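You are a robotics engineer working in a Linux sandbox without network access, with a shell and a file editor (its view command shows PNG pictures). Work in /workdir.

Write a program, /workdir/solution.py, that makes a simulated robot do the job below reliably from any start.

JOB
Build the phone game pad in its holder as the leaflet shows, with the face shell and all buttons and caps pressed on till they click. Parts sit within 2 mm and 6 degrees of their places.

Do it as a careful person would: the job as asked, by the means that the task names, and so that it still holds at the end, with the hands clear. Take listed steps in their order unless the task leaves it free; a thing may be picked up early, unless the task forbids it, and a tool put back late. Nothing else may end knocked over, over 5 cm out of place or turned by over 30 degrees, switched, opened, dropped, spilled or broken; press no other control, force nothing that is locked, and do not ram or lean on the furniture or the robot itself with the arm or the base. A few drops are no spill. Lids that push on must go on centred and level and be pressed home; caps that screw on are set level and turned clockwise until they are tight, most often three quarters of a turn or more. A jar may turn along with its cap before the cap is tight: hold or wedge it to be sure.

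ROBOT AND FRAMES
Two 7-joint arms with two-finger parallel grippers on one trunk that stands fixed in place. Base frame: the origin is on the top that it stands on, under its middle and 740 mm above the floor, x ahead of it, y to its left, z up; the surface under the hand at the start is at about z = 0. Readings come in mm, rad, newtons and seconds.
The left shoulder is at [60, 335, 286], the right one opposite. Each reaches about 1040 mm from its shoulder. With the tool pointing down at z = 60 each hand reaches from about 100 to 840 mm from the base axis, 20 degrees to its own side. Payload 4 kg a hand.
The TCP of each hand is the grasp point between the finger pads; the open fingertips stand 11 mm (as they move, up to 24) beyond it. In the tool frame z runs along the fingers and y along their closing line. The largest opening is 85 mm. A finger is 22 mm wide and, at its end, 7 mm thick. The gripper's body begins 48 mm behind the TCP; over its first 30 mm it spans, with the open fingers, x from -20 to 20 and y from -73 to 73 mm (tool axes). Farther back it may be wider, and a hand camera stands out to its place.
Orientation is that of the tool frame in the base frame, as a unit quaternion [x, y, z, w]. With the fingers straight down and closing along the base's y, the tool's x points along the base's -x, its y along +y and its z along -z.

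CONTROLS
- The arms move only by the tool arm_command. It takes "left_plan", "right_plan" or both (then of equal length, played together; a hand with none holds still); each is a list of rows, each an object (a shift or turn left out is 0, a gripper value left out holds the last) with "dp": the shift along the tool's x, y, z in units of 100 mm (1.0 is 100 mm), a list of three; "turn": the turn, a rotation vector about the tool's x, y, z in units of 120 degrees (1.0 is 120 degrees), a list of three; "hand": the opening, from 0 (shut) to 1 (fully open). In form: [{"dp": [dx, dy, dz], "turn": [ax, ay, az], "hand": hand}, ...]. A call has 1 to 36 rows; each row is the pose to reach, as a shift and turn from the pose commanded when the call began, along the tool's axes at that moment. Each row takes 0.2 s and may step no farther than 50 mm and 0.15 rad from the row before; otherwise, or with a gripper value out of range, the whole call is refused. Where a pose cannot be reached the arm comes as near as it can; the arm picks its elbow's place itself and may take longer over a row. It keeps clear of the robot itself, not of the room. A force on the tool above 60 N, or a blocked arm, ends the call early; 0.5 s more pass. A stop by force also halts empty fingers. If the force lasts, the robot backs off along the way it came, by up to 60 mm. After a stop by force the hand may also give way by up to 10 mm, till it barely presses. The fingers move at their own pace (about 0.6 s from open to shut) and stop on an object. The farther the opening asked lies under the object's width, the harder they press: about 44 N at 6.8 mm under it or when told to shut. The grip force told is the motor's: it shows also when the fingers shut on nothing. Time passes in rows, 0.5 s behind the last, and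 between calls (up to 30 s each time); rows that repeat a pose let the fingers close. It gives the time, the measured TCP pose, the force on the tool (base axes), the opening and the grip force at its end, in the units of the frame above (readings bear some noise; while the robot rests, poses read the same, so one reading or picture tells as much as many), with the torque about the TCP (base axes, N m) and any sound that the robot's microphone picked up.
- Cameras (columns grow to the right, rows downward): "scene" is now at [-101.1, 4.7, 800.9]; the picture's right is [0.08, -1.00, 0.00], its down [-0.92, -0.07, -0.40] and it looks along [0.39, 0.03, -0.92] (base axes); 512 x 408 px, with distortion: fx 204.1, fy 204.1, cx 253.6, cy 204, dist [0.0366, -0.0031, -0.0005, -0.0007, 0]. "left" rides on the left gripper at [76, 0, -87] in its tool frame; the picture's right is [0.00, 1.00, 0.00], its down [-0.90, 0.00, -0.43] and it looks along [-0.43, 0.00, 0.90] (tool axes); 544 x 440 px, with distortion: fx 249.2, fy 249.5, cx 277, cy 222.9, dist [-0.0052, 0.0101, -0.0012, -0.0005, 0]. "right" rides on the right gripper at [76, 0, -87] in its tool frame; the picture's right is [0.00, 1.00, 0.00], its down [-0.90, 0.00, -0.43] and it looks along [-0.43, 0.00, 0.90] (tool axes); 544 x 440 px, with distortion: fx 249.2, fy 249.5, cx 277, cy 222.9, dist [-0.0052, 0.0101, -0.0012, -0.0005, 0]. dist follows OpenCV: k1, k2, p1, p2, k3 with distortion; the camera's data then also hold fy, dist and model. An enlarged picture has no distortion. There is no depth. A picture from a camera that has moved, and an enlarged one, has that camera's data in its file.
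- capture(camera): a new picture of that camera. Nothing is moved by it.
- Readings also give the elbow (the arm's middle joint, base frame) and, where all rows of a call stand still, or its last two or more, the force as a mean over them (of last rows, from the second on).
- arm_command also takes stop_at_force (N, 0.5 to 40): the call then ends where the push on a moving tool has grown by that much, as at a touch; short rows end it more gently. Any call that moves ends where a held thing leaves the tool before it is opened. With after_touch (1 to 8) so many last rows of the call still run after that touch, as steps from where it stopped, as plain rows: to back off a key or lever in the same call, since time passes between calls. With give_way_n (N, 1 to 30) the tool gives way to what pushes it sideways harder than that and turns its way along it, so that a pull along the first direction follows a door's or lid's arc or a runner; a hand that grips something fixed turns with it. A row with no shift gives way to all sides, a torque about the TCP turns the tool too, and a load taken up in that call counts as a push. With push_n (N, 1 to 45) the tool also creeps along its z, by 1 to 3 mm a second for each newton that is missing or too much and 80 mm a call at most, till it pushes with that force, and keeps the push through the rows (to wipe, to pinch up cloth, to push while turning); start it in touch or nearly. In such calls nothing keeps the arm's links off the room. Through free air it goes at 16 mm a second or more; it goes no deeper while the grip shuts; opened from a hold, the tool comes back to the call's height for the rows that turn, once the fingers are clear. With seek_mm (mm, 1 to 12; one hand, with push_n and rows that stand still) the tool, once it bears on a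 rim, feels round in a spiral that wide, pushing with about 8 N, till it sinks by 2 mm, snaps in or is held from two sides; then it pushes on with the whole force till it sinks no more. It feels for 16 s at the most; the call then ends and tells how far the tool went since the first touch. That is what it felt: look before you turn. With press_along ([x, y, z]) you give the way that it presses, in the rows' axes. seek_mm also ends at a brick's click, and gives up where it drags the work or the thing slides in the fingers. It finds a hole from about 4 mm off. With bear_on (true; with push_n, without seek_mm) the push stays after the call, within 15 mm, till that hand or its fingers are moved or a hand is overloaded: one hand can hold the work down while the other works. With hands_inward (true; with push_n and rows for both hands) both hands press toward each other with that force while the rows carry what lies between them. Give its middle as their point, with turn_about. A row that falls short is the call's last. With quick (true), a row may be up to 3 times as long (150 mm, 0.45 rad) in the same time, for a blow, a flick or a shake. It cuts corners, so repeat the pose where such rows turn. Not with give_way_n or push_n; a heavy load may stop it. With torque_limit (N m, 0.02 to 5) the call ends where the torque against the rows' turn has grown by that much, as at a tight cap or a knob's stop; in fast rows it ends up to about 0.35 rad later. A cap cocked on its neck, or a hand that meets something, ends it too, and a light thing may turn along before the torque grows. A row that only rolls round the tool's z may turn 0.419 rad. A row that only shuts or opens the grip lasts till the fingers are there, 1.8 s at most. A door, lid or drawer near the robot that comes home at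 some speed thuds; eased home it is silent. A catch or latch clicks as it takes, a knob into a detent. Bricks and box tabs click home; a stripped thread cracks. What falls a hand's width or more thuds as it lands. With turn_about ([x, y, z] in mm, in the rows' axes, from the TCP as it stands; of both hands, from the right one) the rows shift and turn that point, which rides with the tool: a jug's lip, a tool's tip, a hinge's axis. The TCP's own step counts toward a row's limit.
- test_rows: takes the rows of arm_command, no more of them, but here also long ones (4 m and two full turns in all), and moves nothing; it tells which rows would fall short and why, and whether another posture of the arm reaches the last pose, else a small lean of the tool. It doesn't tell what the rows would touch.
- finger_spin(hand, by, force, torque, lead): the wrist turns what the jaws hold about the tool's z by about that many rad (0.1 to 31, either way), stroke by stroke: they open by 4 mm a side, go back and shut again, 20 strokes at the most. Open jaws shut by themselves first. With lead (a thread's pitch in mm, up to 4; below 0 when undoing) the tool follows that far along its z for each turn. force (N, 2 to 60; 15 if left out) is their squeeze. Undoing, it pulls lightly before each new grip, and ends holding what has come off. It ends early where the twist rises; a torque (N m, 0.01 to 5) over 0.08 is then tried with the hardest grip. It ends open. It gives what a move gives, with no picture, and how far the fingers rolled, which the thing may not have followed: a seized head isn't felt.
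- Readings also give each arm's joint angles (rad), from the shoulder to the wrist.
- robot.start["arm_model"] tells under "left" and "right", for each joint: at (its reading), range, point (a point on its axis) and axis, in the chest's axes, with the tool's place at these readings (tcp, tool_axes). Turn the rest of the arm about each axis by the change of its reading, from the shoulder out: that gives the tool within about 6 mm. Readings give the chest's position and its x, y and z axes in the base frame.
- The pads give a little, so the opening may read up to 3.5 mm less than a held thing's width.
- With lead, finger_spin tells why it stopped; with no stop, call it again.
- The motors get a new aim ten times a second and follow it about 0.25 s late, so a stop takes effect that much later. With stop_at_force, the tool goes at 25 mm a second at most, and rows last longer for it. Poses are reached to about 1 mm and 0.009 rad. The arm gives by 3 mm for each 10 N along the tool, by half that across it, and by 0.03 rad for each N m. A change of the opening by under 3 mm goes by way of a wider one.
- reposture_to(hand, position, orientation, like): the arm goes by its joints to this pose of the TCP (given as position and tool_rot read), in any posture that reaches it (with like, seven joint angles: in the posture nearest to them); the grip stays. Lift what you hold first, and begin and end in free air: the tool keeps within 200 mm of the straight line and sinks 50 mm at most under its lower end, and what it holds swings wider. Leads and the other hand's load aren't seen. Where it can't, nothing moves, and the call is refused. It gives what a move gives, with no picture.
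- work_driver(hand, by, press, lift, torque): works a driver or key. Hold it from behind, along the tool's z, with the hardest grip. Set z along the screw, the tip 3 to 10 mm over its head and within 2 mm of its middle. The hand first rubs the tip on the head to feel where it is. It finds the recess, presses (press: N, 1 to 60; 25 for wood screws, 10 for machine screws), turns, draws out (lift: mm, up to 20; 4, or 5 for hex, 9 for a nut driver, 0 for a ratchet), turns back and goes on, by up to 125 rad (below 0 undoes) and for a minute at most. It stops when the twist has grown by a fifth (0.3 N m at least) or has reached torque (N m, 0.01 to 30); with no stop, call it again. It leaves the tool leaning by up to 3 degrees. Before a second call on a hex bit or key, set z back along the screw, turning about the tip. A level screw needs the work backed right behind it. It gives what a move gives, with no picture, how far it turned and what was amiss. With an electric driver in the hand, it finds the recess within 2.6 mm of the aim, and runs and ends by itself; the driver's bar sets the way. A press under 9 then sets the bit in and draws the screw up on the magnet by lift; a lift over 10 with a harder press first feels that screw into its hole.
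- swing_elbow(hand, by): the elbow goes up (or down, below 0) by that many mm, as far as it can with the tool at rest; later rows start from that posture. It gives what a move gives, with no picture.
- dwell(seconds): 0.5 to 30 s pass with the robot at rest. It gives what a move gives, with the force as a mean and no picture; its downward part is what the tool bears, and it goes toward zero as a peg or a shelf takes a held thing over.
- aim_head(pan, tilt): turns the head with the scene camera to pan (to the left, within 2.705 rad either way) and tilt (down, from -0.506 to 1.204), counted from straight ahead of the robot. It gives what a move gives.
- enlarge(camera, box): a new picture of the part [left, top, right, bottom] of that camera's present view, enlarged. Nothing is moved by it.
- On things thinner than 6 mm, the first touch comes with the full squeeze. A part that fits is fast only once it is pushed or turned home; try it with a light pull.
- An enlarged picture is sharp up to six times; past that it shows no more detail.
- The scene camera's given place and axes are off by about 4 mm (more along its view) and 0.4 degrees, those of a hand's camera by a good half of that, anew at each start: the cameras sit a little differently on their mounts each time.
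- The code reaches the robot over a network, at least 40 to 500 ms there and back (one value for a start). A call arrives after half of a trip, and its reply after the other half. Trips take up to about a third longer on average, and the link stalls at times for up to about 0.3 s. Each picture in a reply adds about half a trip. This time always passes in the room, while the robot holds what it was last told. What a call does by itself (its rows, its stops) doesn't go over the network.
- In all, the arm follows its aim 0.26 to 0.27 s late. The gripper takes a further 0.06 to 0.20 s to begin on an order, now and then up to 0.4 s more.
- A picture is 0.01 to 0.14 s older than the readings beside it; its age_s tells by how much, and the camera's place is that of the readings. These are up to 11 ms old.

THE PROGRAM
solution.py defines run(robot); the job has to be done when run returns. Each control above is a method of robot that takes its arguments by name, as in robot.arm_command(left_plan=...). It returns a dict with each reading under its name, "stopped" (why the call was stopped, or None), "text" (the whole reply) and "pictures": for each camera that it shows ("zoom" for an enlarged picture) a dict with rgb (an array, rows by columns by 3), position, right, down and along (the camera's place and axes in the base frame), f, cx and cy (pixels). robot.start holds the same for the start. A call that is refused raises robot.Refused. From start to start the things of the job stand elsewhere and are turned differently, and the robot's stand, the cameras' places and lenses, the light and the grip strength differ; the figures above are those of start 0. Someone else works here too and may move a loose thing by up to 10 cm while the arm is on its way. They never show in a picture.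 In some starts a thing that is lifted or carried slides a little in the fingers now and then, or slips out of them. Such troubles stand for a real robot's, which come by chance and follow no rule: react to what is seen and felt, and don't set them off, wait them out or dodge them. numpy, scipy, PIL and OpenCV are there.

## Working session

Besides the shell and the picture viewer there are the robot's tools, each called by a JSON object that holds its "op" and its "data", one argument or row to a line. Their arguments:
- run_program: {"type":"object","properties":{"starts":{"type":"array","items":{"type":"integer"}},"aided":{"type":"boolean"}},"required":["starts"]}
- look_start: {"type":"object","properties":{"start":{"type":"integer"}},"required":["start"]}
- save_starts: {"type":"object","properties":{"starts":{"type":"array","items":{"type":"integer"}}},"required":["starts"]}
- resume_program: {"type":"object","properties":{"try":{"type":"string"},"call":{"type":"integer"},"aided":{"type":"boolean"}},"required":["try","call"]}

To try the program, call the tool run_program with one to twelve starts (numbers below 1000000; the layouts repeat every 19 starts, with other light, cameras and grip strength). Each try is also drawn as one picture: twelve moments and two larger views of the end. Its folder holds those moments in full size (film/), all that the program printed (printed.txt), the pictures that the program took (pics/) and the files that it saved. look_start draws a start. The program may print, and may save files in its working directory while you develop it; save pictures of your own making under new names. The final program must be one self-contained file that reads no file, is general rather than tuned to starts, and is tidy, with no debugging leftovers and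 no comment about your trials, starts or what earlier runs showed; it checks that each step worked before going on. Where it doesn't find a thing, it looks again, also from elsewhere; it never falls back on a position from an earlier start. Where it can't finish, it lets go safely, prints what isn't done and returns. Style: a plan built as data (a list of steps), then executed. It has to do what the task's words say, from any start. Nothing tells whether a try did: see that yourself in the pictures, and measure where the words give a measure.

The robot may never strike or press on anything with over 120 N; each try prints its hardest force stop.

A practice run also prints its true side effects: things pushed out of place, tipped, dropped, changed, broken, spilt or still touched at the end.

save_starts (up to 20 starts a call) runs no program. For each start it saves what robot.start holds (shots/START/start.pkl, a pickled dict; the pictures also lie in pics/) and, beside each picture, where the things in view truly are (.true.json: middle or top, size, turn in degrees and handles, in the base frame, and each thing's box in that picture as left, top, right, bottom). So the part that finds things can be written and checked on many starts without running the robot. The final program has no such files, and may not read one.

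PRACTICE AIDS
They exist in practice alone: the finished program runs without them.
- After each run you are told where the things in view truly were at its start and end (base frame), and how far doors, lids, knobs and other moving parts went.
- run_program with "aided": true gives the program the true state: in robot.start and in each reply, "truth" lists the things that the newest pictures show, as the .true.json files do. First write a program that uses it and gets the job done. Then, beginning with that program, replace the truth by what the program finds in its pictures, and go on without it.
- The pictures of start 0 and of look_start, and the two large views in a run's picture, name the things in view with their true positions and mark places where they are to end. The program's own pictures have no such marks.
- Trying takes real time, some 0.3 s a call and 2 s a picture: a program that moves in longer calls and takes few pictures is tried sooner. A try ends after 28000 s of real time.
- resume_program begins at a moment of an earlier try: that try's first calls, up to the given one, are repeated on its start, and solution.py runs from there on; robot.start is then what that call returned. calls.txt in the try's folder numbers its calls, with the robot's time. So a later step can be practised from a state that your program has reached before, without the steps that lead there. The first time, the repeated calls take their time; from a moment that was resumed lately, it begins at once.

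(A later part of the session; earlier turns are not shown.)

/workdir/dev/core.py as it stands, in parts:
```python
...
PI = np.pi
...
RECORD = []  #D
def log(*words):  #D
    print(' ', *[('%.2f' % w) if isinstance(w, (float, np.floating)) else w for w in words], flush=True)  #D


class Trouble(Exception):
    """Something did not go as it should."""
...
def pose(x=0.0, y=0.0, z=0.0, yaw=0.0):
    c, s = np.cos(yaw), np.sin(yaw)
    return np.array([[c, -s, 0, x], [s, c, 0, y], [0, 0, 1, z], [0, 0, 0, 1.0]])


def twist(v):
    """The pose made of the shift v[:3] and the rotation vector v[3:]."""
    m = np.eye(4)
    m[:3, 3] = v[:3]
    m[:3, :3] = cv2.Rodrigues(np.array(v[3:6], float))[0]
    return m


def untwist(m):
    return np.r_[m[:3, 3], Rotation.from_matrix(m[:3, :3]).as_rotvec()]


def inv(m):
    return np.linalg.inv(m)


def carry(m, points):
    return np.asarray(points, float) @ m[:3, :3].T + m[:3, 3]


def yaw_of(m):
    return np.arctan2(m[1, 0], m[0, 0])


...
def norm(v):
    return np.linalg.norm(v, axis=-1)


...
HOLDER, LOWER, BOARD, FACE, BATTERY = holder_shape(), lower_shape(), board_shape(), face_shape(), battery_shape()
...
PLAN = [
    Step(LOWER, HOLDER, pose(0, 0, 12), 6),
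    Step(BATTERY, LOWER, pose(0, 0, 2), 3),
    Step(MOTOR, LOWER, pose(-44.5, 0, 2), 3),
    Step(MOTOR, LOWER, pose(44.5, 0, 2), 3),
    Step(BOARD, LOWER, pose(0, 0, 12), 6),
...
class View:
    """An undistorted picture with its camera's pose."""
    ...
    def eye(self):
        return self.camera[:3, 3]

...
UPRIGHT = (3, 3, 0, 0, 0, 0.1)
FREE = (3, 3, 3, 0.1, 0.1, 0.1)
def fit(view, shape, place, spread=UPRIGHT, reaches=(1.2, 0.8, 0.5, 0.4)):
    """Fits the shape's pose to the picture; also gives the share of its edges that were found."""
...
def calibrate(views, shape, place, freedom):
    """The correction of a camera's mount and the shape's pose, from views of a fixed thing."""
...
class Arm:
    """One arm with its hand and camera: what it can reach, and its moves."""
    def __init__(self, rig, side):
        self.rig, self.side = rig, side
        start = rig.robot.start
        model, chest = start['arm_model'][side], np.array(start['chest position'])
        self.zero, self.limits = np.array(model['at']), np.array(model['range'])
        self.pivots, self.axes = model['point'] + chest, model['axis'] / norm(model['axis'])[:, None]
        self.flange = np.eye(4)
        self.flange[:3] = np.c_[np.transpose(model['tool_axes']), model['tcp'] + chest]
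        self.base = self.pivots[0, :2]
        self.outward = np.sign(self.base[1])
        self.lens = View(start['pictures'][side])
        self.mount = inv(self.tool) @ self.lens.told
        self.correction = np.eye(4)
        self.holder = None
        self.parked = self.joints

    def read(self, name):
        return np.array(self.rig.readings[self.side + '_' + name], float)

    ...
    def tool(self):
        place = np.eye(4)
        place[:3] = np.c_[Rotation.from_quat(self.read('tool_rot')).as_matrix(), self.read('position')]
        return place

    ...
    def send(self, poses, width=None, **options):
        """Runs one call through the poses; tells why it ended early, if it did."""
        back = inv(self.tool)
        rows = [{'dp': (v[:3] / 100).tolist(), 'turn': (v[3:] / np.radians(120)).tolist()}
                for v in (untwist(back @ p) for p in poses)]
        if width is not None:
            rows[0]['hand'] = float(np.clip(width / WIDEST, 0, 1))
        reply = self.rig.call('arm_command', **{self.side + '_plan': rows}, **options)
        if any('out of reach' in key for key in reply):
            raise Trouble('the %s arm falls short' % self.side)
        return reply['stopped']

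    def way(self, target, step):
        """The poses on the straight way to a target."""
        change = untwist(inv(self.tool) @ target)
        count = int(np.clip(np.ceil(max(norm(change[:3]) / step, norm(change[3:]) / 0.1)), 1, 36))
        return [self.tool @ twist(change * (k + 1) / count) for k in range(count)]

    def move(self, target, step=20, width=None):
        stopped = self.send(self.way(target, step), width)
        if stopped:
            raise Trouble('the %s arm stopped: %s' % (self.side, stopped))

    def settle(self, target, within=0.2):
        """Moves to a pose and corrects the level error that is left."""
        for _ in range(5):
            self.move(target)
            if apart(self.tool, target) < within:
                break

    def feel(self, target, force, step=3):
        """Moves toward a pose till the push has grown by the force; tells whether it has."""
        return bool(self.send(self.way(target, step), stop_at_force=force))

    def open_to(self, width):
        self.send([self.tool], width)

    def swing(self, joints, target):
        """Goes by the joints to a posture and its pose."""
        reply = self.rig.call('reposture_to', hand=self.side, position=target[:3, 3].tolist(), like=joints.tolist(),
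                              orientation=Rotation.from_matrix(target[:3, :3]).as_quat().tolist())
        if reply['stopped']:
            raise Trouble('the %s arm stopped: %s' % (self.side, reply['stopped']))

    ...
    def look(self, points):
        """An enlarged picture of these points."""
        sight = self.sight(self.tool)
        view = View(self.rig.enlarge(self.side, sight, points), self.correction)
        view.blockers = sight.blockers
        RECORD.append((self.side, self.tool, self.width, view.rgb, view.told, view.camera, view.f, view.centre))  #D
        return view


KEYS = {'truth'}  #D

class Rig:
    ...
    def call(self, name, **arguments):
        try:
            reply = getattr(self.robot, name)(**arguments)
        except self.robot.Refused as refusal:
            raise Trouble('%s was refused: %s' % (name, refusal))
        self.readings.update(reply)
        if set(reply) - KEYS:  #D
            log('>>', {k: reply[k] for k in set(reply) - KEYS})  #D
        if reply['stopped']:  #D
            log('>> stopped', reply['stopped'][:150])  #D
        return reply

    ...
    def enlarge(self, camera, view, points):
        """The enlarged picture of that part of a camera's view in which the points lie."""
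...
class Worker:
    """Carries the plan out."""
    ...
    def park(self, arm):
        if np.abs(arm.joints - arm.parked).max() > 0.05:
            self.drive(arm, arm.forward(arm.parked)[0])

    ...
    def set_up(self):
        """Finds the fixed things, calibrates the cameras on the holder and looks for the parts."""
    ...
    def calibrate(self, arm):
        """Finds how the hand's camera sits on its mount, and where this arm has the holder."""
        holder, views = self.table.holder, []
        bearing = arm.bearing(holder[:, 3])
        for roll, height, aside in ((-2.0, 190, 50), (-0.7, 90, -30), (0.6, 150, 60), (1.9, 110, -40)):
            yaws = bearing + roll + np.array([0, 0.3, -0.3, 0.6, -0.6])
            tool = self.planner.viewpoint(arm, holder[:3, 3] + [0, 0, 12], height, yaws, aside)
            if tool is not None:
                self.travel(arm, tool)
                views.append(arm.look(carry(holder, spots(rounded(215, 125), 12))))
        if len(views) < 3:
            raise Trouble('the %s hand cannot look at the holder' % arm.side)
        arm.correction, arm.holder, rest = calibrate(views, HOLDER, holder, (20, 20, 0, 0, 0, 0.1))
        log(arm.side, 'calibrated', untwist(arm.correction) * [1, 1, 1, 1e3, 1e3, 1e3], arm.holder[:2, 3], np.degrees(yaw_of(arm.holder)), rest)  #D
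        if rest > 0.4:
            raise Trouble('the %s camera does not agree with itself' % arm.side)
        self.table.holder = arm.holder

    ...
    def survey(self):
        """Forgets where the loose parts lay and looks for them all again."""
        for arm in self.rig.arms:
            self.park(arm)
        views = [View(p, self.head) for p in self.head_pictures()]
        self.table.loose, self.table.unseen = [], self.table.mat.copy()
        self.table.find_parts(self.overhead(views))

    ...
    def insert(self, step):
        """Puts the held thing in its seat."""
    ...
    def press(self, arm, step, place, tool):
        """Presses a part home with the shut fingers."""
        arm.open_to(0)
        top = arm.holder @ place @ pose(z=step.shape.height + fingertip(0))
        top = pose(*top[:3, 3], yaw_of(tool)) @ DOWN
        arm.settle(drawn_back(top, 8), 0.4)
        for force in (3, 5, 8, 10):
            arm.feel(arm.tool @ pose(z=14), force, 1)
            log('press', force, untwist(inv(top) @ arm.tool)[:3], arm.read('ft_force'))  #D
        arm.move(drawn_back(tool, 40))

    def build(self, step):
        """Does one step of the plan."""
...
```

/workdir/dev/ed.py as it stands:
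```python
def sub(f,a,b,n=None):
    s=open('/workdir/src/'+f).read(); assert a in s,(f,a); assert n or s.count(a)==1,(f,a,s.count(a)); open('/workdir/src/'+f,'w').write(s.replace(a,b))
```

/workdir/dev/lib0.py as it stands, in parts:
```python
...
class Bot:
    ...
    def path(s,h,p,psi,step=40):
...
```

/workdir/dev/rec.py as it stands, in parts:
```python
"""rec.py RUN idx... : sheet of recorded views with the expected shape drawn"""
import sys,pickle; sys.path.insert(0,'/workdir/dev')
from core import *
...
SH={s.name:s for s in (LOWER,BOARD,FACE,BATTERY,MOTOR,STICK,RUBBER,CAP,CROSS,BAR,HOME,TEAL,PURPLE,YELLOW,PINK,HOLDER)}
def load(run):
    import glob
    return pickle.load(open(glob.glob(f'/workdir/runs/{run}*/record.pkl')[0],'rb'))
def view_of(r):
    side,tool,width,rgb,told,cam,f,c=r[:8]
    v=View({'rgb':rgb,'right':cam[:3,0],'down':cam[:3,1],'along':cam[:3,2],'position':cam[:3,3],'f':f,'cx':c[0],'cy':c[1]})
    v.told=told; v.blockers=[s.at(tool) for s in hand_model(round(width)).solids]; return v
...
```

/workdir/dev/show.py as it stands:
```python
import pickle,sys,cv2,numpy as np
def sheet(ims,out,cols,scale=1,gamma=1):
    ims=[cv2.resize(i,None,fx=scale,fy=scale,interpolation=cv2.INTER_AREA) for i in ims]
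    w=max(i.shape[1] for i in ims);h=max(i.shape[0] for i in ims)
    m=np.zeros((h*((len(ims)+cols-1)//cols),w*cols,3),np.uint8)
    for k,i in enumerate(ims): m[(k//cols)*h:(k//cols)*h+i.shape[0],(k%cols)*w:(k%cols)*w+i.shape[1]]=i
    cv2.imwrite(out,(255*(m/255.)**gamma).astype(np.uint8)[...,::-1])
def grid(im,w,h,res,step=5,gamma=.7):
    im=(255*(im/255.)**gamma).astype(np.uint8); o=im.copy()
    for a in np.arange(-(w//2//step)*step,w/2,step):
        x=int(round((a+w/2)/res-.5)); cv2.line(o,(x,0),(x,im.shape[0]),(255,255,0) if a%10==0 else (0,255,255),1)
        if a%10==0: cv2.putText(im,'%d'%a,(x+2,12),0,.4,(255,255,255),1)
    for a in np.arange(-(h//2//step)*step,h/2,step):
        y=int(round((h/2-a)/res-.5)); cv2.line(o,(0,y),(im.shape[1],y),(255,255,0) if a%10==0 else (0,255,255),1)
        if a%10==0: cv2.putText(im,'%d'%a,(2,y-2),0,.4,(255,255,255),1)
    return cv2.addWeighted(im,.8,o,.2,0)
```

```bash
cd /workdir && cat > tmp/a.py <<'E'
import sys; sys.path.insert(0,'dev')
from rec import *
R=load('010')
for side,idx in (('right',[0,1,2,3]),('left',[4,5,6,7])):
    m0=inv(R[idx[0]][1])@R[idx[0]][4]
    rs=[r for r in R if r[0]==side]
    E=np.array([untwist(inv(m0)@inv(r[1])@r[4])[3:] for r in rs])
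    A=np.vstack([np.c_[np.eye(3),r[4][:3,:3].T[:,:2]] for r in rs]); x=np.linalg.lstsq(A,E.ravel(),rcond=None)[0]
    print('rot',E.std(0)*1e3,x*1e3,(A@x-E.ravel()).std()*1e3)
    vs=[]
    for k in idx:
        v=view_of(R[k]); v.told=v.camera=R[k][1]@m0; vs.append(v)
    corr,holder,rest=calibrate(vs,HOLDER,pose(302,38,0,-PI/2),(20,20,0,0,0,0.1))
    print(side,untwist(m0@corr),holder[:2,3],np.degrees(yaw_of(holder)),rest)
    for k,r in enumerate(R):
        if r[0]==side and len(r)>8:
            v=view_of(r); v.camera=r[1]@m0@corr; sh=SH[r[8]]
            inhand=abs(r[9][2,3]-r[1][2,3])<40
            seen,share=fit(v,sh,r[9],UPRIGHT,(2,1.2,0.8,0.5,0.4))
            free,share2=fit(v,sh,seen,FREE if sh.large else (3,3,3,0,0,.1),(2,1.2,0.8,0.5,0.4))
            if inhand: print(k,r[8],'in hand',carry(inv(r[1]),seen[:3,3])[:2],'exp',carry(inv(r[1]),r[9][:3,3]),'%.2f'%share,'free',carry(inv(r[1]),free[:3,3]),'%.2f'%share2)
            else: print(k,r[8],'placed',untwist(inv(holder)@seen)*[1,1,1,57,57,57],'%.2f'%share,'free',untwist(inv(holder)@free)*[1,1,1,57,57,57],'%.2f'%share2)
E
python3 tmp/a.py | head -50
```

```text
rot [0.87 0.74 0.5 ] [ 0.73 -0.46 -0.25  0.22  0.48] 0.673565366719503
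right [ 75.19  -2.03 -86.76  -0.35  -0.35   1.55] [301.85  38.35] -89.98747829111079 0.1586542345591479
12 lower shell in hand [-0.9  -0.39] exp [ 0.68  0.   22.  ] 0.71 free [-0.15 -0.44 21.19] 0.80
13 lower shell in hand [-0.71 -0.21] exp [ 0.68  0.   22.  ] 0.81 free [-0.1  -0.36 21.28] 0.81
14 lower shell placed [ 0.31 -0.25 12.    0.    0.   -0.25] 0.83 free [ 0.07 -0.28 12.48  0.13  0.14 -0.24] 0.86
41 stick module in hand [ 2.08 -0.38] exp [ 2.89 -0.   28.3 ] 0.90 free [ 1.56 -0.36 29.04] 0.90
42 stick module in hand [ 2.08 -0.38] exp [ 2.89 -0.   28.3 ] 0.97 free [ 2.54 -0.63 27.59] 0.97
43 stick module placed [-15.96 -11.17  25.6    0.     0.     1.13] 0.97 free [-15.61 -11.17  24.9    0.     0.     0.91] 0.99
rot [0.92 0.65 0.76] [-1.21 -0.17  1.79 -0.45 -0.3 ] 0.7331596908220799
left [ 75.58   0.53 -86.81  -0.35  -0.35   1.54] [301.89  38.11] -89.59726008723383 0.13307552059617317
16 battery in hand [-0.57  0.45] exp [ 0.62  0.   27.4 ] 0.67 free [ 0.15  0.67 26.09] 0.71
17 battery in hand [-0.16  0.57] exp [ 0.62 -0.   27.4 ] 0.71 free [ 0.14  0.61 26.79] 0.81
18 battery placed [-0.27  1.03 14.    0.    0.   -0.25] 0.72 free [-0.38  1.03 14.17  0.    0.   -0.24] 0.68
21 rumble motor in hand [-0.2   0.75] exp [ 0.4 -0.  27.3] 0.90 free [-1.07  0.71 28.72] 0.90
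22 rumble motor in hand [-0.16  0.53] exp [ 0.4  0.  27.3] 0.88 free [-0.94  0.45 28.52] 0.86
23 rumble motor placed [-44.44   1.14  14.     0.     0.    -2.36] 0.69 free [-44.89   0.19  12.04   0.     0.    -0.48] 0.82
25 rumble motor in hand [0.19 0.51] exp [ 0.19  0.   27.2 ] 0.89 free [-0.73  0.45 28.64] 0.89
26 rumble motor in hand [0.22 0.14] exp [ 0.19  0.   27.2 ] 0.84 free [-0.78  0.59 28.71] 0.83
27 rumble motor placed [45.34  0.03 14.    0.    0.   -3.71] 0.78 free [45.47  0.53 15.03  0.    0.   -4.03] 0.76
29 circuit board in hand [-0.94  0.3 ] exp [-0.05  0.   19.  ] 0.80 free [-1.25  0.31 19.64] 0.87
30 circuit board in hand [-0.86  0.3 ] exp [-0.05 -0.   19.  ] 0.82 free [-1.01  0.33 19.26] 0.83
31 circuit board placed [ 2.41  2.28 24.    0.    0.   -0.2 ] 0.52 free [ 1.51  1.49 28.19 -6.12  0.54 -0.02] 0.81
33 contact rubber in hand [-6.64  0.5 ] exp [-6.93  0.   25.  ] 0.86 free [-7.33  0.39 26.06] 0.90
34 contact rubber in hand [-6.45  0.34] exp [-6.93  0.   25.  ] 0.89 free [-6.95  0.37 25.62] 0.85
35 contact rubber placed [-45.49   0.06  25.6    0.     0.    -0.54] 0.97 free [-45.57   0.04  25.75   0.     0.    -0.54] 0.98
37 contact rubber in hand [6.28 0.44] exp [ 5.51  0.   24.9 ] 0.87 free [ 5.88  0.43 25.51] 0.89
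38 contact rubber in hand [6.25 0.4 ] exp [ 5.51  0.   24.9 ] 0.85 free [ 5.7   0.33 25.71] 0.91
39 contact rubber placed [46.72 -0.86 25.6   0.    0.   -0.54] 0.97 free [46.94 -0.97 25.26  0.    0.   -0.54] 0.96
45 stick module in hand [2.82 0.66] exp [ 3.46  0.   26.3 ] 0.94 free [ 2.04  0.46 27.46] 0.93
```

```bash
cd /workdir && cat > tmp/a.py <<'E'
import sys; sys.path.insert(0,'dev')
from rec import *
R=load('010')
for side,idx in (('right',[0,1,2,3]),('left',[4,5,6,7])):
    rs=[R[k] for k in idx]
    A=np.vstack([np.c_[r[1][:3,:3],np.eye(3)[:,:2]] for r in rs]); b=np.concatenate([r[4][:3,3]-r[1][:3,3] for r in rs])
    x=np.linalg.lstsq(A,b,rcond=None)[0]; B=pose(-x[3],-x[4]); print(x)
    vs=[]
    for k in idx:
        v=view_of(R[k]); v.told=v.camera=B@R[k][4]; vs.append(v)
    corr,holder,rest=calibrate(vs,HOLDER,pose(302,38,0,-PI/2),(20,20,0,0,0,0.1))
    print(side,untwist(corr)*[1,1,1,1e3,1e3,1e3],holder[:2,3],np.degrees(yaw_of(holder)),rest)
    for k,r in enumerate(R):
        if r[0]==side and len(r)>8:
            v=view_of(r); v.camera=B@r[4]@corr; sh=SH[r[8]]
            inhand=abs(r[9][2,3]-r[1][2,3])<40
            seen,share=fit(v,sh,r[9],UPRIGHT,(2,1.2,0.8,0.5,0.4))
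            free,share2=fit(v,sh,seen,FREE if sh.large else (3,3,3,0,0,.1),(2,1.2,0.8,0.5,0.4))
            if inhand: print(k,r[8],'in hand',carry(inv(r[1]),seen[:3,3])[:2],'exp',carry(inv(r[1]),r[9][:3,3]),'%.2f'%share,'free',carry(inv(r[1]),free[:3,3]),'%.2f'%share2)
            else: print(k,r[8],'placed',untwist(inv(holder)@seen)*[1,1,1,57,57,57],'%.2f'%share,'free',untwist(inv(holder)@free)*[1,1,1,57,57,57],'%.2f'%share2)
E
python3 tmp/a.py | head -50
```

```text
[ 75.66  -0.06 -87.16   0.29   0.71]
right [-1.54  0.51  0.8  -0.38 -1.06  2.89] [301.75  38.3 ] -89.96611264485827 0.11658928242844094
12 lower shell in hand [-0.49 -0.14] exp [ 0.68  0.   22.  ] 0.77 free [-0.3  -0.21 21.7 ] 0.82
13 lower shell in hand [-0.74 -0.06] exp [ 0.68  0.   22.  ] 0.79 free [-0.24 -0.19 21.38] 0.81
14 lower shell placed [ 0.53  0.21 12.    0.    0.   -0.2 ] 0.83 free [ 0.32  0.19 12.42  0.04  0.14 -0.19] 0.85
41 stick module in hand [ 2.08 -0.19] exp [ 2.89 -0.   28.3 ] 0.90 free [ 1.41 -0.18 29.28] 0.91
42 stick module in hand [2.2  0.01] exp [ 2.89 -0.   28.3 ] 0.97 free [ 2.47 -0.03 27.88] 0.97
43 stick module placed [-16.3  -10.83  25.6    0.     0.     1.18] 0.97 free [-15.89 -10.83  24.77   0.     0.     0.97] 0.99
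[ 75.68   0.02 -87.77   1.12   0.24]
left [ 0.55  0.14  0.73 -0.93  0.3   0.42] [301.95  38.05] -89.91968437788246 0.10230914023166568
16 battery in hand [-0.96 -0.29] exp [ 0.62  0.   27.4 ] 0.66 free [ 0.01 -0.29 25.7 ] 0.64
17 battery in hand [-0.43  0.28] exp [ 0.62 -0.   27.4 ] 0.65 free [ 0.09  0.44 26.53] 0.63
18 battery placed [ 0.27  0.63 14.    0.    0.   -0.23] 0.87 free [-0.17  0.65 14.53  0.    0.   -0.21] 0.71
21 rumble motor in hand [-0.6   0.42] exp [ 0.4 -0.  27.3] 0.86 free [-1.41  0.32 28.63] 0.85
22 rumble motor in hand [-0.48  0.17] exp [ 0.4  0.  27.3] 0.85 free [-1.21  0.21 28.49] 0.86
23 rumble motor placed [-45.1    0.99  14.     0.     0.    -2.45] 0.73 free [-45.33   0.03  11.99   0.     0.    -0.48] 0.78
25 rumble motor in hand [-0.07 -0.04] exp [ 0.19  0.   27.2 ] 0.88 free [-1.    0.07 28.67] 0.87
26 rumble motor in hand [-0.3   0.12] exp [ 0.19  0.   27.2 ] 0.82 free [-1.15  0.27 28.51] 0.84
27 rumble motor placed [44.86 -0.07 14.    0.    0.   -1.8 ] 0.82 free [45.17  0.42 15.03  0.    0.   -4.01] 0.76
29 circuit board in hand [-1.75 -0.28] exp [-0.05  0.   19.  ] 0.90 free [-1.96 -0.28 19.41] 0.88
30 circuit board in hand [-1.13 -0.04] exp [-0.05 -0.   19.  ] 0.85 free [-1.12 -0.06 18.84] 0.83
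31 circuit board placed [ 2.45  1.83 24.    0.    0.   -0.2 ] 0.49 free [ 1.4   1.03 28.47 -5.99  0.61 -0.05] 0.82
33 contact rubber in hand [-6.68  0.1 ] exp [-6.93  0.   25.  ] 0.80 free [-7.52 -0.01 26.28] 0.90
34 contact rubber in hand [-7.27  0.19] exp [-6.93  0.   25.  ] 0.83 free [-7.22  0.19 24.92] 0.83
35 contact rubber placed [-45.21  -0.77  25.6    0.     0.    -0.22] 0.98 free [-45.37  -0.8   25.87   0.     0.    -0.22] 0.98
37 contact rubber in hand [5.96 0.24] exp [ 5.51  0.   24.9 ] 0.89 free [ 5.65  0.23 25.37] 0.89
38 contact rubber in hand [6.2  0.11] exp [ 5.51  0.   24.9 ] 0.87 free [ 5.66  0.05 25.71] 0.90
39 contact rubber placed [46.7  -0.85 25.6   0.    0.   -0.22] 0.98 free [46.88 -0.96 25.34  0.    0.   -0.22] 0.97
45 stick module in hand [2.2  0.06] exp [ 3.46  0.   26.3 ] 0.95 free [ 1.69  0.06 27.05] 0.93
```

```bash
cd /workdir
cat > dev/state.py <<'E'
import pickle,os,io
NS={}
def lookup(name): return NS[name]
class P(pickle.Pickler):
    def reducer_override(s,o):
        if isinstance(o,type) and NS.get(o.__name__) is o and o.__module__ not in ('collections','numpy','builtins') and not o.__module__.startswith('scipy'): return lookup,(o.__name__,)
        if type(o) is NS['Shape']: return lookup,([k for k,v in NS.items() if v is o][0],)
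        if type(o).__name__=='Robot': return lookup,('ROBOT',)
        return NotImplemented
def key(r): return '/workdir/states/%.1f_%.0f_%.0f.pkl'%(r['clock'],r['left_position'][0],r['right_position'][0])
def save(ns,worker,extra):
    NS.update(ns); os.makedirs('/workdir/states',exist_ok=True)
    keep=worker.rig.readings; worker.rig.readings={k:v for k,v in keep.items() if k!='pictures'}
    with open(key(keep),'wb') as f: P(f).dump((worker,extra))
    worker.rig.readings=keep
def load(ns,robot,path=None):
    NS.update(ns); NS['ROBOT']=robot
    return pickle.load(open(path or key(robot.start),'rb'))
E
python3 - <<'E'
import sys; sys.path.insert(0,'/workdir/dev')
from ed import sub
sub('d_robot.py','''        self.correction = np.eye(4)
        self.holder = None
''','''        self.correction = np.eye(4)       # of the camera's place on its mount
        self.offset = np.eye(4)           # between the camera's told place and the tool's readings
        self.aim = self.tool              # the pose last commanded
        self.holder = None
''')
sub('d_robot.py','''        back = inv(self.tool)
''','''        back = inv(self.aim)
''')
sub('d_robot.py','''        if any('out of reach' in key for key in reply):
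            raise Trouble('the %s arm falls short' % self.side)
        return reply['stopped']
''','''        short = any('out of reach' in key for key in reply)
        if short or reply['stopped'] or 'push_n' in options:
            self.aim = self.tool
        else:
            self.aim = between(poses[-1], self.tool, 0.3)
        if short:
            raise Trouble('the %s arm falls short' % self.side)
        return reply['stopped']
''')
sub('d_robot.py','''        change = untwist(inv(self.tool) @ target)
        count = int(np.clip(np.ceil(max(norm(change[:3]) / step, norm(change[3:]) / 0.1)), 1, 36))
        return [self.tool @ twist(change * (k + 1) / count) for k in range(count)]
''','''        change = untwist(inv(self.aim) @ target)
        count = int(np.clip(np.ceil(max(norm(change[:3]) / step, norm(change[3:]) / 0.1)), 1, 36))
        return [between(self.aim, target, (k + 1) / count) for k in range(count)]
''')
sub('d_robot.py','within=0.2','within=0.4')
sub('d_robot.py','''        for _ in range(5):
            self.move(target)''','''        for _ in range(4):
            self.move(target)''')
sub('d_robot.py','self.send([self.tool], width)','self.send([self.aim], width)')
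sub('d_robot.py','''.as_quat().tolist())
''','''.as_quat().tolist())
        self.aim = self.tool
''')
sub('d_robot.py','''        view = View(self.rig.enlarge(self.side, sight, points), self.correction)
''','''        view = View(self.rig.enlarge(self.side, sight, points))
        view.camera = self.offset @ view.told @ self.correction
''')
sub('a_head.py','''def carry(m, points):''','''def between(a, b, share):
    return a @ twist(share * untwist(inv(a) @ b))


def carry(m, points):''')
sub('g_work.py','''        holder, views = self.table.holder, []
        bearing = arm.bearing(holder[:, 3])
        for roll, height, aside in ((-2.0, 190, 50), (-0.7, 90, -30), (0.6, 150, 60), (1.9, 110, -40)):
''','''        holder, views, tools = self.table.holder, [], []
        bearing = arm.bearing(holder[:, 3])
        for roll, height, aside in ((-2.3, 190, 50), (-1.4, 90, -20), (-0.5, 170, -50), (0.5, 90, 20), (1.4, 150, 60),
                                    (2.3, 110, -40)):
''')
sub('g_work.py','''        if len(views) < 3:
            raise Trouble('the %s hand cannot look at the holder' % arm.side)
''','''                tools.append(arm.tool)
        if len(views) < 3:
            raise Trouble('the %s hand cannot look at the holder' % arm.side)
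        slope = np.vstack([np.c_[tool[:3, :3], np.eye(3, 2)] for tool in tools])
        gaps = np.concatenate([(tool - view.told)[:3, 3] for tool, view in zip(tools, views)])
        arm.offset = pose(*np.linalg.lstsq(slope, gaps, rcond=None)[0][3:])
        for view in views:
            view.camera = view.told = arm.offset @ view.told
''')
sub('g_work.py',"untwist(arm.correction) * [1, 1, 1, 1e3, 1e3, 1e3], arm.holder","arm.offset[:2, 3], untwist(arm.correction) * [1, 1, 1, 1e3, 1e3, 1e3], arm.holder")
sub('d_robot.py',"KEYS = {'truth'}  #D","KEYS = {'truth', 'left_mean force', 'right_mean force'}  #D")
sub('d_robot.py','''        if set(reply) - KEYS:  #D
            log('>>', {k: reply[k] for k in set(reply) - KEYS})  #D
        if reply['stopped']:  #D
            log('>> stopped', reply['stopped'][:150])  #D
''','''        self.calls = getattr(self, 'calls', 0) + 1  #D
        news = {k: reply[k] for k in set(reply) - KEYS if not any(w in k for w in ('joints allow', 'times; it has', 'stopped (', 'taken'))}  #D
        if news:  #D
            log('>>', news)  #D
        if reply['stopped'] and 'as much as was asked' not in reply['stopped']:  #D
            log('>> stopped', reply['stopped'][:250])  #D
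''')
sub('g_work.py',"arm.feel(arm.tool @ pose(z=14), force, 1)","arm.feel(top @ pose(z=6), force, 1)")
sub('g_work.py',"for force in (3, 5, 8, 10):","for force in (3, 6, 10, 15, 25):")
E
cat > src/z_dev.py <<'E'


def run(robot):
    import sys, pickle, traceback
    sys.path.insert(0, '/workdir/dev')
    import state
    try:
        if robot.start['clock'] > 0:
            worker, first = state.load(globals(), robot)
            KEYS.update(robot.start)
            worker.rig.readings.update(robot.start)
        else:
            worker, first = Worker(robot), 0
            worker.set_up()
        if 'experiment' in globals():
            return experiment(worker, first)
        for k, step in list(enumerate(PLAN))[first:]:
            state.save(globals(), worker, k)
            print('---', k, step.shape.name, worker.rig.readings['clock'], 'call', worker.rig.calls)
            for attempt in range(3):
                try:
                    worker.build(step)
                    break
                except Trouble as t:
                    print('TROUBLE', t)
                    if worker.held:
                        thing, grip = worker.held
                        worker.held = None
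                        grip.arm.open_to(50)
                        worker.survey()
                    else:
                        raise
        for arm in worker.rig.arms:
            worker.park(arm)
    finally:
        pickle.dump(RECORD, open('record.pkl', 'wb'))
E
cat > build.sh <<'E'
#!/bin/bash
# build.sh [final | extra.py]: dev/core.py always has the #D lines; solution.py has them (and the dev driver) unless "final"
cd /workdir; cat src/[a-y]_*.py > dev/core.py
if [ "$1" = final ]; then grep -v '#D$' dev/core.py | python3 -c "
import sys,re
s=sys.stdin.read(); s=re.sub(r'\n{4,}','\n\n\n',s); print(s.rstrip())" > solution.py
else cat dev/core.py src/z_dev.py $1 > solution.py; fi
E
./build.sh; python3 -c "import ast;ast.parse(open('/workdir/solution.py').read())"
```

```text
(no output)
```

{"op": "run_program", "data": {
  "starts": [0,3]
}}

```text
start 0: the program ran to its end; ended at 1132 s after 817 calls; force stops 0; side effects: none; picture: runs/012_start0/film.png
truly, at the start (base frame, mm): lower shell middle [148.0, 112.0, 9.0], turned -144.0 degrees; pad battery middle [462.0, 546.0, 4.0], turned -172.0 degrees; circuit board middle [366.0, 258.0, 14.0], turned -119.0 degrees; rumble motor middle [541.0, 331.0, 5.0], turned -36.0 degrees; stick module middle [484.0, -21.0, 8.0], turned -55.0 degrees; contact rubber middle [340.0, 463.0, 14.0], turned -118.0 degrees; rumble motor middle [438.0, 478.0, 5.0], turned -131.0 degrees; stick module middle [469.0, 392.0, 8.0], turned -26.0 degrees; contact rubber middle [310.0, 406.0, 14.0], turned -118.0 degrees; face shell middle [265.0, -238.0, 8.0], turned 34.0 degrees; shoulder bar middle [399.0, 89.0, 6.0], turned 78.0 degrees; shoulder bar middle [390.0, -385.0, 6.0], turned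 -3.0 degrees; direction cross middle [448.0, -93.0, 7.0], turned -157.0 degrees; home button middle [412.0, -47.0, 6.0], turned 139.0 degrees; play button middle [273.0, -118.0, 6.0], turned 44.0 degrees; play button middle [353.0, -363.0, 6.0], turned -5.0 degrees
truly, at the end (base frame, mm): lower shell middle [302.0, 39.0, 21.0], turned -90.0 degrees; pad battery middle [302.0, 39.0, 18.0], turned -90.0 degrees; circuit board middle [302.0, 38.0, 28.0], turned -90.0 degrees; rumble motor middle [303.0, 82.0, 19.0], turned -90.0 degrees; stick module middle [290.0, 54.0, 35.0], turned -90.0 degrees; contact rubber middle [299.0, -8.0, 29.0], turned 168.0 degrees; rumble motor middle [302.0, -5.0, 19.0], turned -90.0 degrees; stick module middle [290.0, 21.0, 35.0], turned -90.0 degrees; contact rubber middle [301.0, 84.0, 29.0], turned -178.0 degrees; face shell middle [302.0, 39.0, 31.0], turned -90.0 degrees; shoulder bar middle [325.0, 72.0, 38.0], turned 90.0 degrees; thumb cap middle [290.0, 54.0, 43.0], turned -105.0 degrees; shoulder bar middle [325.0, 4.0, 38.0], turned 89.0 degrees; thumb cap middle [290.0, 21.0, 43.0], turned -118.0 degrees; direction cross middle [301.0, 85.0, 39.0], turned -90.0 degrees; home button middle [316.0, 38.0, 38.0], turned 90.0 degrees
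  press 25 [ 1.1  -0.01 -1.5 ] [-0.6 -1.8 12.6]
  placed 93 [ 1.1  -0.59  0.    0.    0.   -0.  ] 1.00
--- 19 thumb cap 1032.3 call 749
  explore [143.5 501.5   5. ] ['thumb cap']
  explore [ 131.5 -470.5    5. ] ['thumb cap']
  grip right relay [ 219.84 -475.85   90.12] 0.00 opening 28 hold [-2.47  0.   27.34  0.    0.26  0.  ]
  recognise thumb cap [np.float32(0.83)]
  inspect 96 thumb cap [ 205.11 -476.51    0.  ] 0.00 moved 0.76 share 0.83
  at grip [-0.07  0.29 -0.46  0.23  0.07 -0.03] [ 0.4 -0.3  0.2]
  shut 17.40 21.3 [ 0.1 -0.5 -0.1] [-0.21  0.29 -0.22  0.23  0.07 -0.03]
  in hand 97 [-1.16 -0.11  0.31 -0.   -0.    0.  ] share 0.95 width 17.40
  set down [ 271.5 -140.5    0. ]
  >> {'stopped in row 10 (right hand)': "the force on the tool changed by as much as was asked; the commanded pose now lies on the row's line, as far along as the tool got"}
  grip right direct [ 271.19 -140.71   97.3 ] 89.97 opening 28 hold [ 0.    0.   32.3  -0.   -0.   -2.88]
  recognise thumb cap [np.float32(0.79)]
  inspect 98 thumb cap [ 272.29 -140.7     0.  ] -0.03 moved 1.10 share 0.79
  at grip [-0.4  -0.29 -0.7   0.24 -0.08 -0.35] [0.4 0.4 0.2]
  shut 17.70 21.0 [ 0.4 -1.4  0.4] [-0.3  -0.09 -0.7  -0.32  0.   -0.51]
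  in hand 99 [-1.16 -0.14  0.   -0.    0.   -0.  ] share 1.00 width 17.70
  in hand 100 [-1.52 -0.01  0.    0.   -0.   -0.  ] share 1.00 width 17.70
  over seat [  0.35  -0.02 -11.1   -0.34   0.12   0.06]
  >> {'stopped in row 10 (right hand)': "the force on the tool changed by as much as was asked; the commanded pose now lies on the row's line, as far along as the tool got", 'heard': 'snap'}
  in seat True [-0.62  0.15 -1.3  -0.34  0.12  0.06] [0.5 0.2 1.7]
  >> {'stopped in row 9 (right hand)': "the force on the tool changed by as much as was asked; the commanded pose now lies on the row's line, as far along as the tool got"}
  press 3 [-0.38  0.08 -2.4 ] [0.2 0.5 1.9]
  >> {'stopped in row 5 (right hand)': "the force on the tool changed by as much as was asked; the commanded pose now lies on the row's line, as far along as the tool got"}
  press 6 [-0.77  0.39 -2.4 ] [-0.2 -0.4  1.4]
  >> {'stopped in row 6 (right hand)': "the force on the tool changed by as much as was asked; the commanded pose now lies on the row's line, as far along as the tool got"}
  press 10 [-0.12  0.66 -2.3 ] [ 0.1 -0.5  2.4]
  press 15 [ 0.35  0.47 -1.7 ] [-0.7 -1.9 16.9]
  press 25 [ 0.61  0.64 -1.5 ] [-1.1 -3.5 19.8]
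  placed 101 [ 2.34  0.47  0.    0.    0.   -0.  ] 0.99

start 3: the program crashed; ended at 119 s after 65 calls; force stops 0; side effects: pad lower is still touched; picture: runs/012_start3/film.png
truly, at the start (base frame, mm): lower shell middle [440.0, 19.0, 9.0], turned 36.0 degrees; pad battery middle [187.0, 16.0, 4.0], turned 143.0 degrees; circuit board middle [348.0, 180.0, 14.0], turned -113.0 degrees; rumble motor middle [319.0, 444.0, 5.0], turned 171.0 degrees; stick module middle [263.0, 291.0, 8.0], turned -65.0 degrees; contact rubber middle [561.0, 372.0, 14.0], turned -118.0 degrees; rumble motor middle [225.0, 310.0, 5.0], turned -7.0 degrees; stick module middle [105.0, 40.0, 8.0], turned 74.0 degrees; contact rubber middle [532.0, 316.0, 14.0], turned -118.0 degrees; face shell middle [583.0, -436.0, 8.0], turned -115.0 degrees; shoulder bar middle [408.0, -204.0, 6.0], turned 95.0 degrees; thumb cap middle [176.0, -237.0, 7.0], turned 156.0 degrees; shoulder bar middle [350.0, -182.0, 6.0], turned 94.0 degrees; thumb cap middle [393.0, -288.0, 7.0], turned 152.0 degrees; direction cross middle [348.0, -237.0, 7.0], turned -18.0 degrees; play button middle [400.0, -143.0, 6.0], turned 15.0 degrees
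truly, at the end (base frame, mm): lower shell middle [451.0, 61.0, 9.0], turned 38.0 degrees; pad battery middle [187.0, 16.0, 4.0], turned 143.0 degrees; circuit board middle [348.0, 180.0, 14.0], turned -113.0 degrees; rumble motor middle [319.0, 444.0, 5.0], turned 171.0 degrees; stick module middle [263.0, 291.0, 8.0], turned -65.0 degrees; contact rubber middle [561.0, 372.0, 14.0], turned -118.0 degrees; rumble motor middle [225.0, 310.0, 5.0], turned -7.0 degrees; stick module middle [105.0, 40.0, 8.0], turned 74.0 degrees; contact rubber middle [532.0, 316.0, 14.0], turned -118.0 degrees; face shell middle [583.0, -436.0, 8.0], turned -115.0 degrees; shoulder bar middle [408.0, -204.0, 6.0], turned 95.0 degrees; thumb cap middle [176.0, -237.0, 7.0], turned 156.0 degrees; shoulder bar middle [350.0, -182.0, 6.0], turned 94.0 degrees; thumb cap middle [393.0, -288.0, 7.0], turned 152.0 degrees; direction cross middle [348.0, -237.0, 7.0], turned -18.0 degrees; play button middle [400.0, -143.0, 6.0], turned 15.0 degrees
  right calibrated [-0.76 -0.41] [ 1.36  0.35 -0.12  1.54 -1.25  3.98] [302.12 -12.41] -90.17 0.13
  left calibrated [-0.75  0.56] [ 0.17  1.31 -3.03  2.   -5.1  -0.06] [301.97 -12.35] -89.88 0.12
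  head [-0.68 41.77  6.41 40.97  0.37 -3.79] 0.11
  missing []
  contact rubber [536. 318.  11.] 0.00
  contact rubber [567. 376.  11.] 0.00
  face shell [ 593. -442.    0.] -116.00
  circuit board [346. 179.  11.] -114.00
  lower shell [443.  20.   0.] -144.00
  yellow button [ 363. -351.    0.] 0.00
  thumb cap [ 395. -290.    0.] 0.00
  thumb cap [ 174. -236.    0.] 0.00
  home button [ 267. -255.    0.] -51.00
  pink button [ 263. -223.    0.] 0.00
  teal button [ 461. -283.    0.] 0.00
  shoulder bar [ 410. -205.    0.] -82.00
  shoulder bar [ 350. -182.    0.] -82.00
  purple button [ 402. -143.    0.] 0.00
  stick module [260. 289.   0.] 30.00
  rumble motor [317. 442.   0.] 173.00
  stick module [103.  39.   0.] -15.00
  direction cross [ 348. -237.    0.] -19.00
  battery [185.  15.   0.] 142.00
  rumble motor [223. 308.   0.] -7.00
--- 0 lower shell 87.3 call 51
  grip left direct [443.08  19.98  86.19] 35.53 opening 70 hold [ 0.    0.   21.19 -0.   -0.   -3.14]
  recognise lower shell [np.float32(-0.18), np.float32(0.39)]
  inspect 12 lower shell [439.74  18.69   0.  ] 35.59 moved 3.58 share 0.80
  grip left direct [439.74  18.69  86.19] 35.59 opening 70 hold [ 0.    0.   21.19  0.    0.    0.  ]
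  recognise lower shell [np.float32(0.38), np.float32(-0.31)]
  inspect 13 lower shell [439.73  18.64   0.  ] 35.60 moved 0.05 share 0.77
  at grip [ 0.51 -0.07 -1.71  0.25 -0.04 -0.04] [-0.4 -0.9  1.9]
TROUBLE something is in the way of the fingers
Traceback (most recent call last):
  File "solution.py", line 1520, in run
    worker.build(step)
    ~~~~~~~~~~~~^^^^^^
  File "solution.py", line 1480, in build
    self.pick(thing, grip)
    ~~~~~~~~~^^^^^^^^^^^^^
  File "solution.py", line 1396, in pick
    raise Trouble('something is in the way of the fingers')
<run_path>.Trouble: something is in the way of the fingers
```

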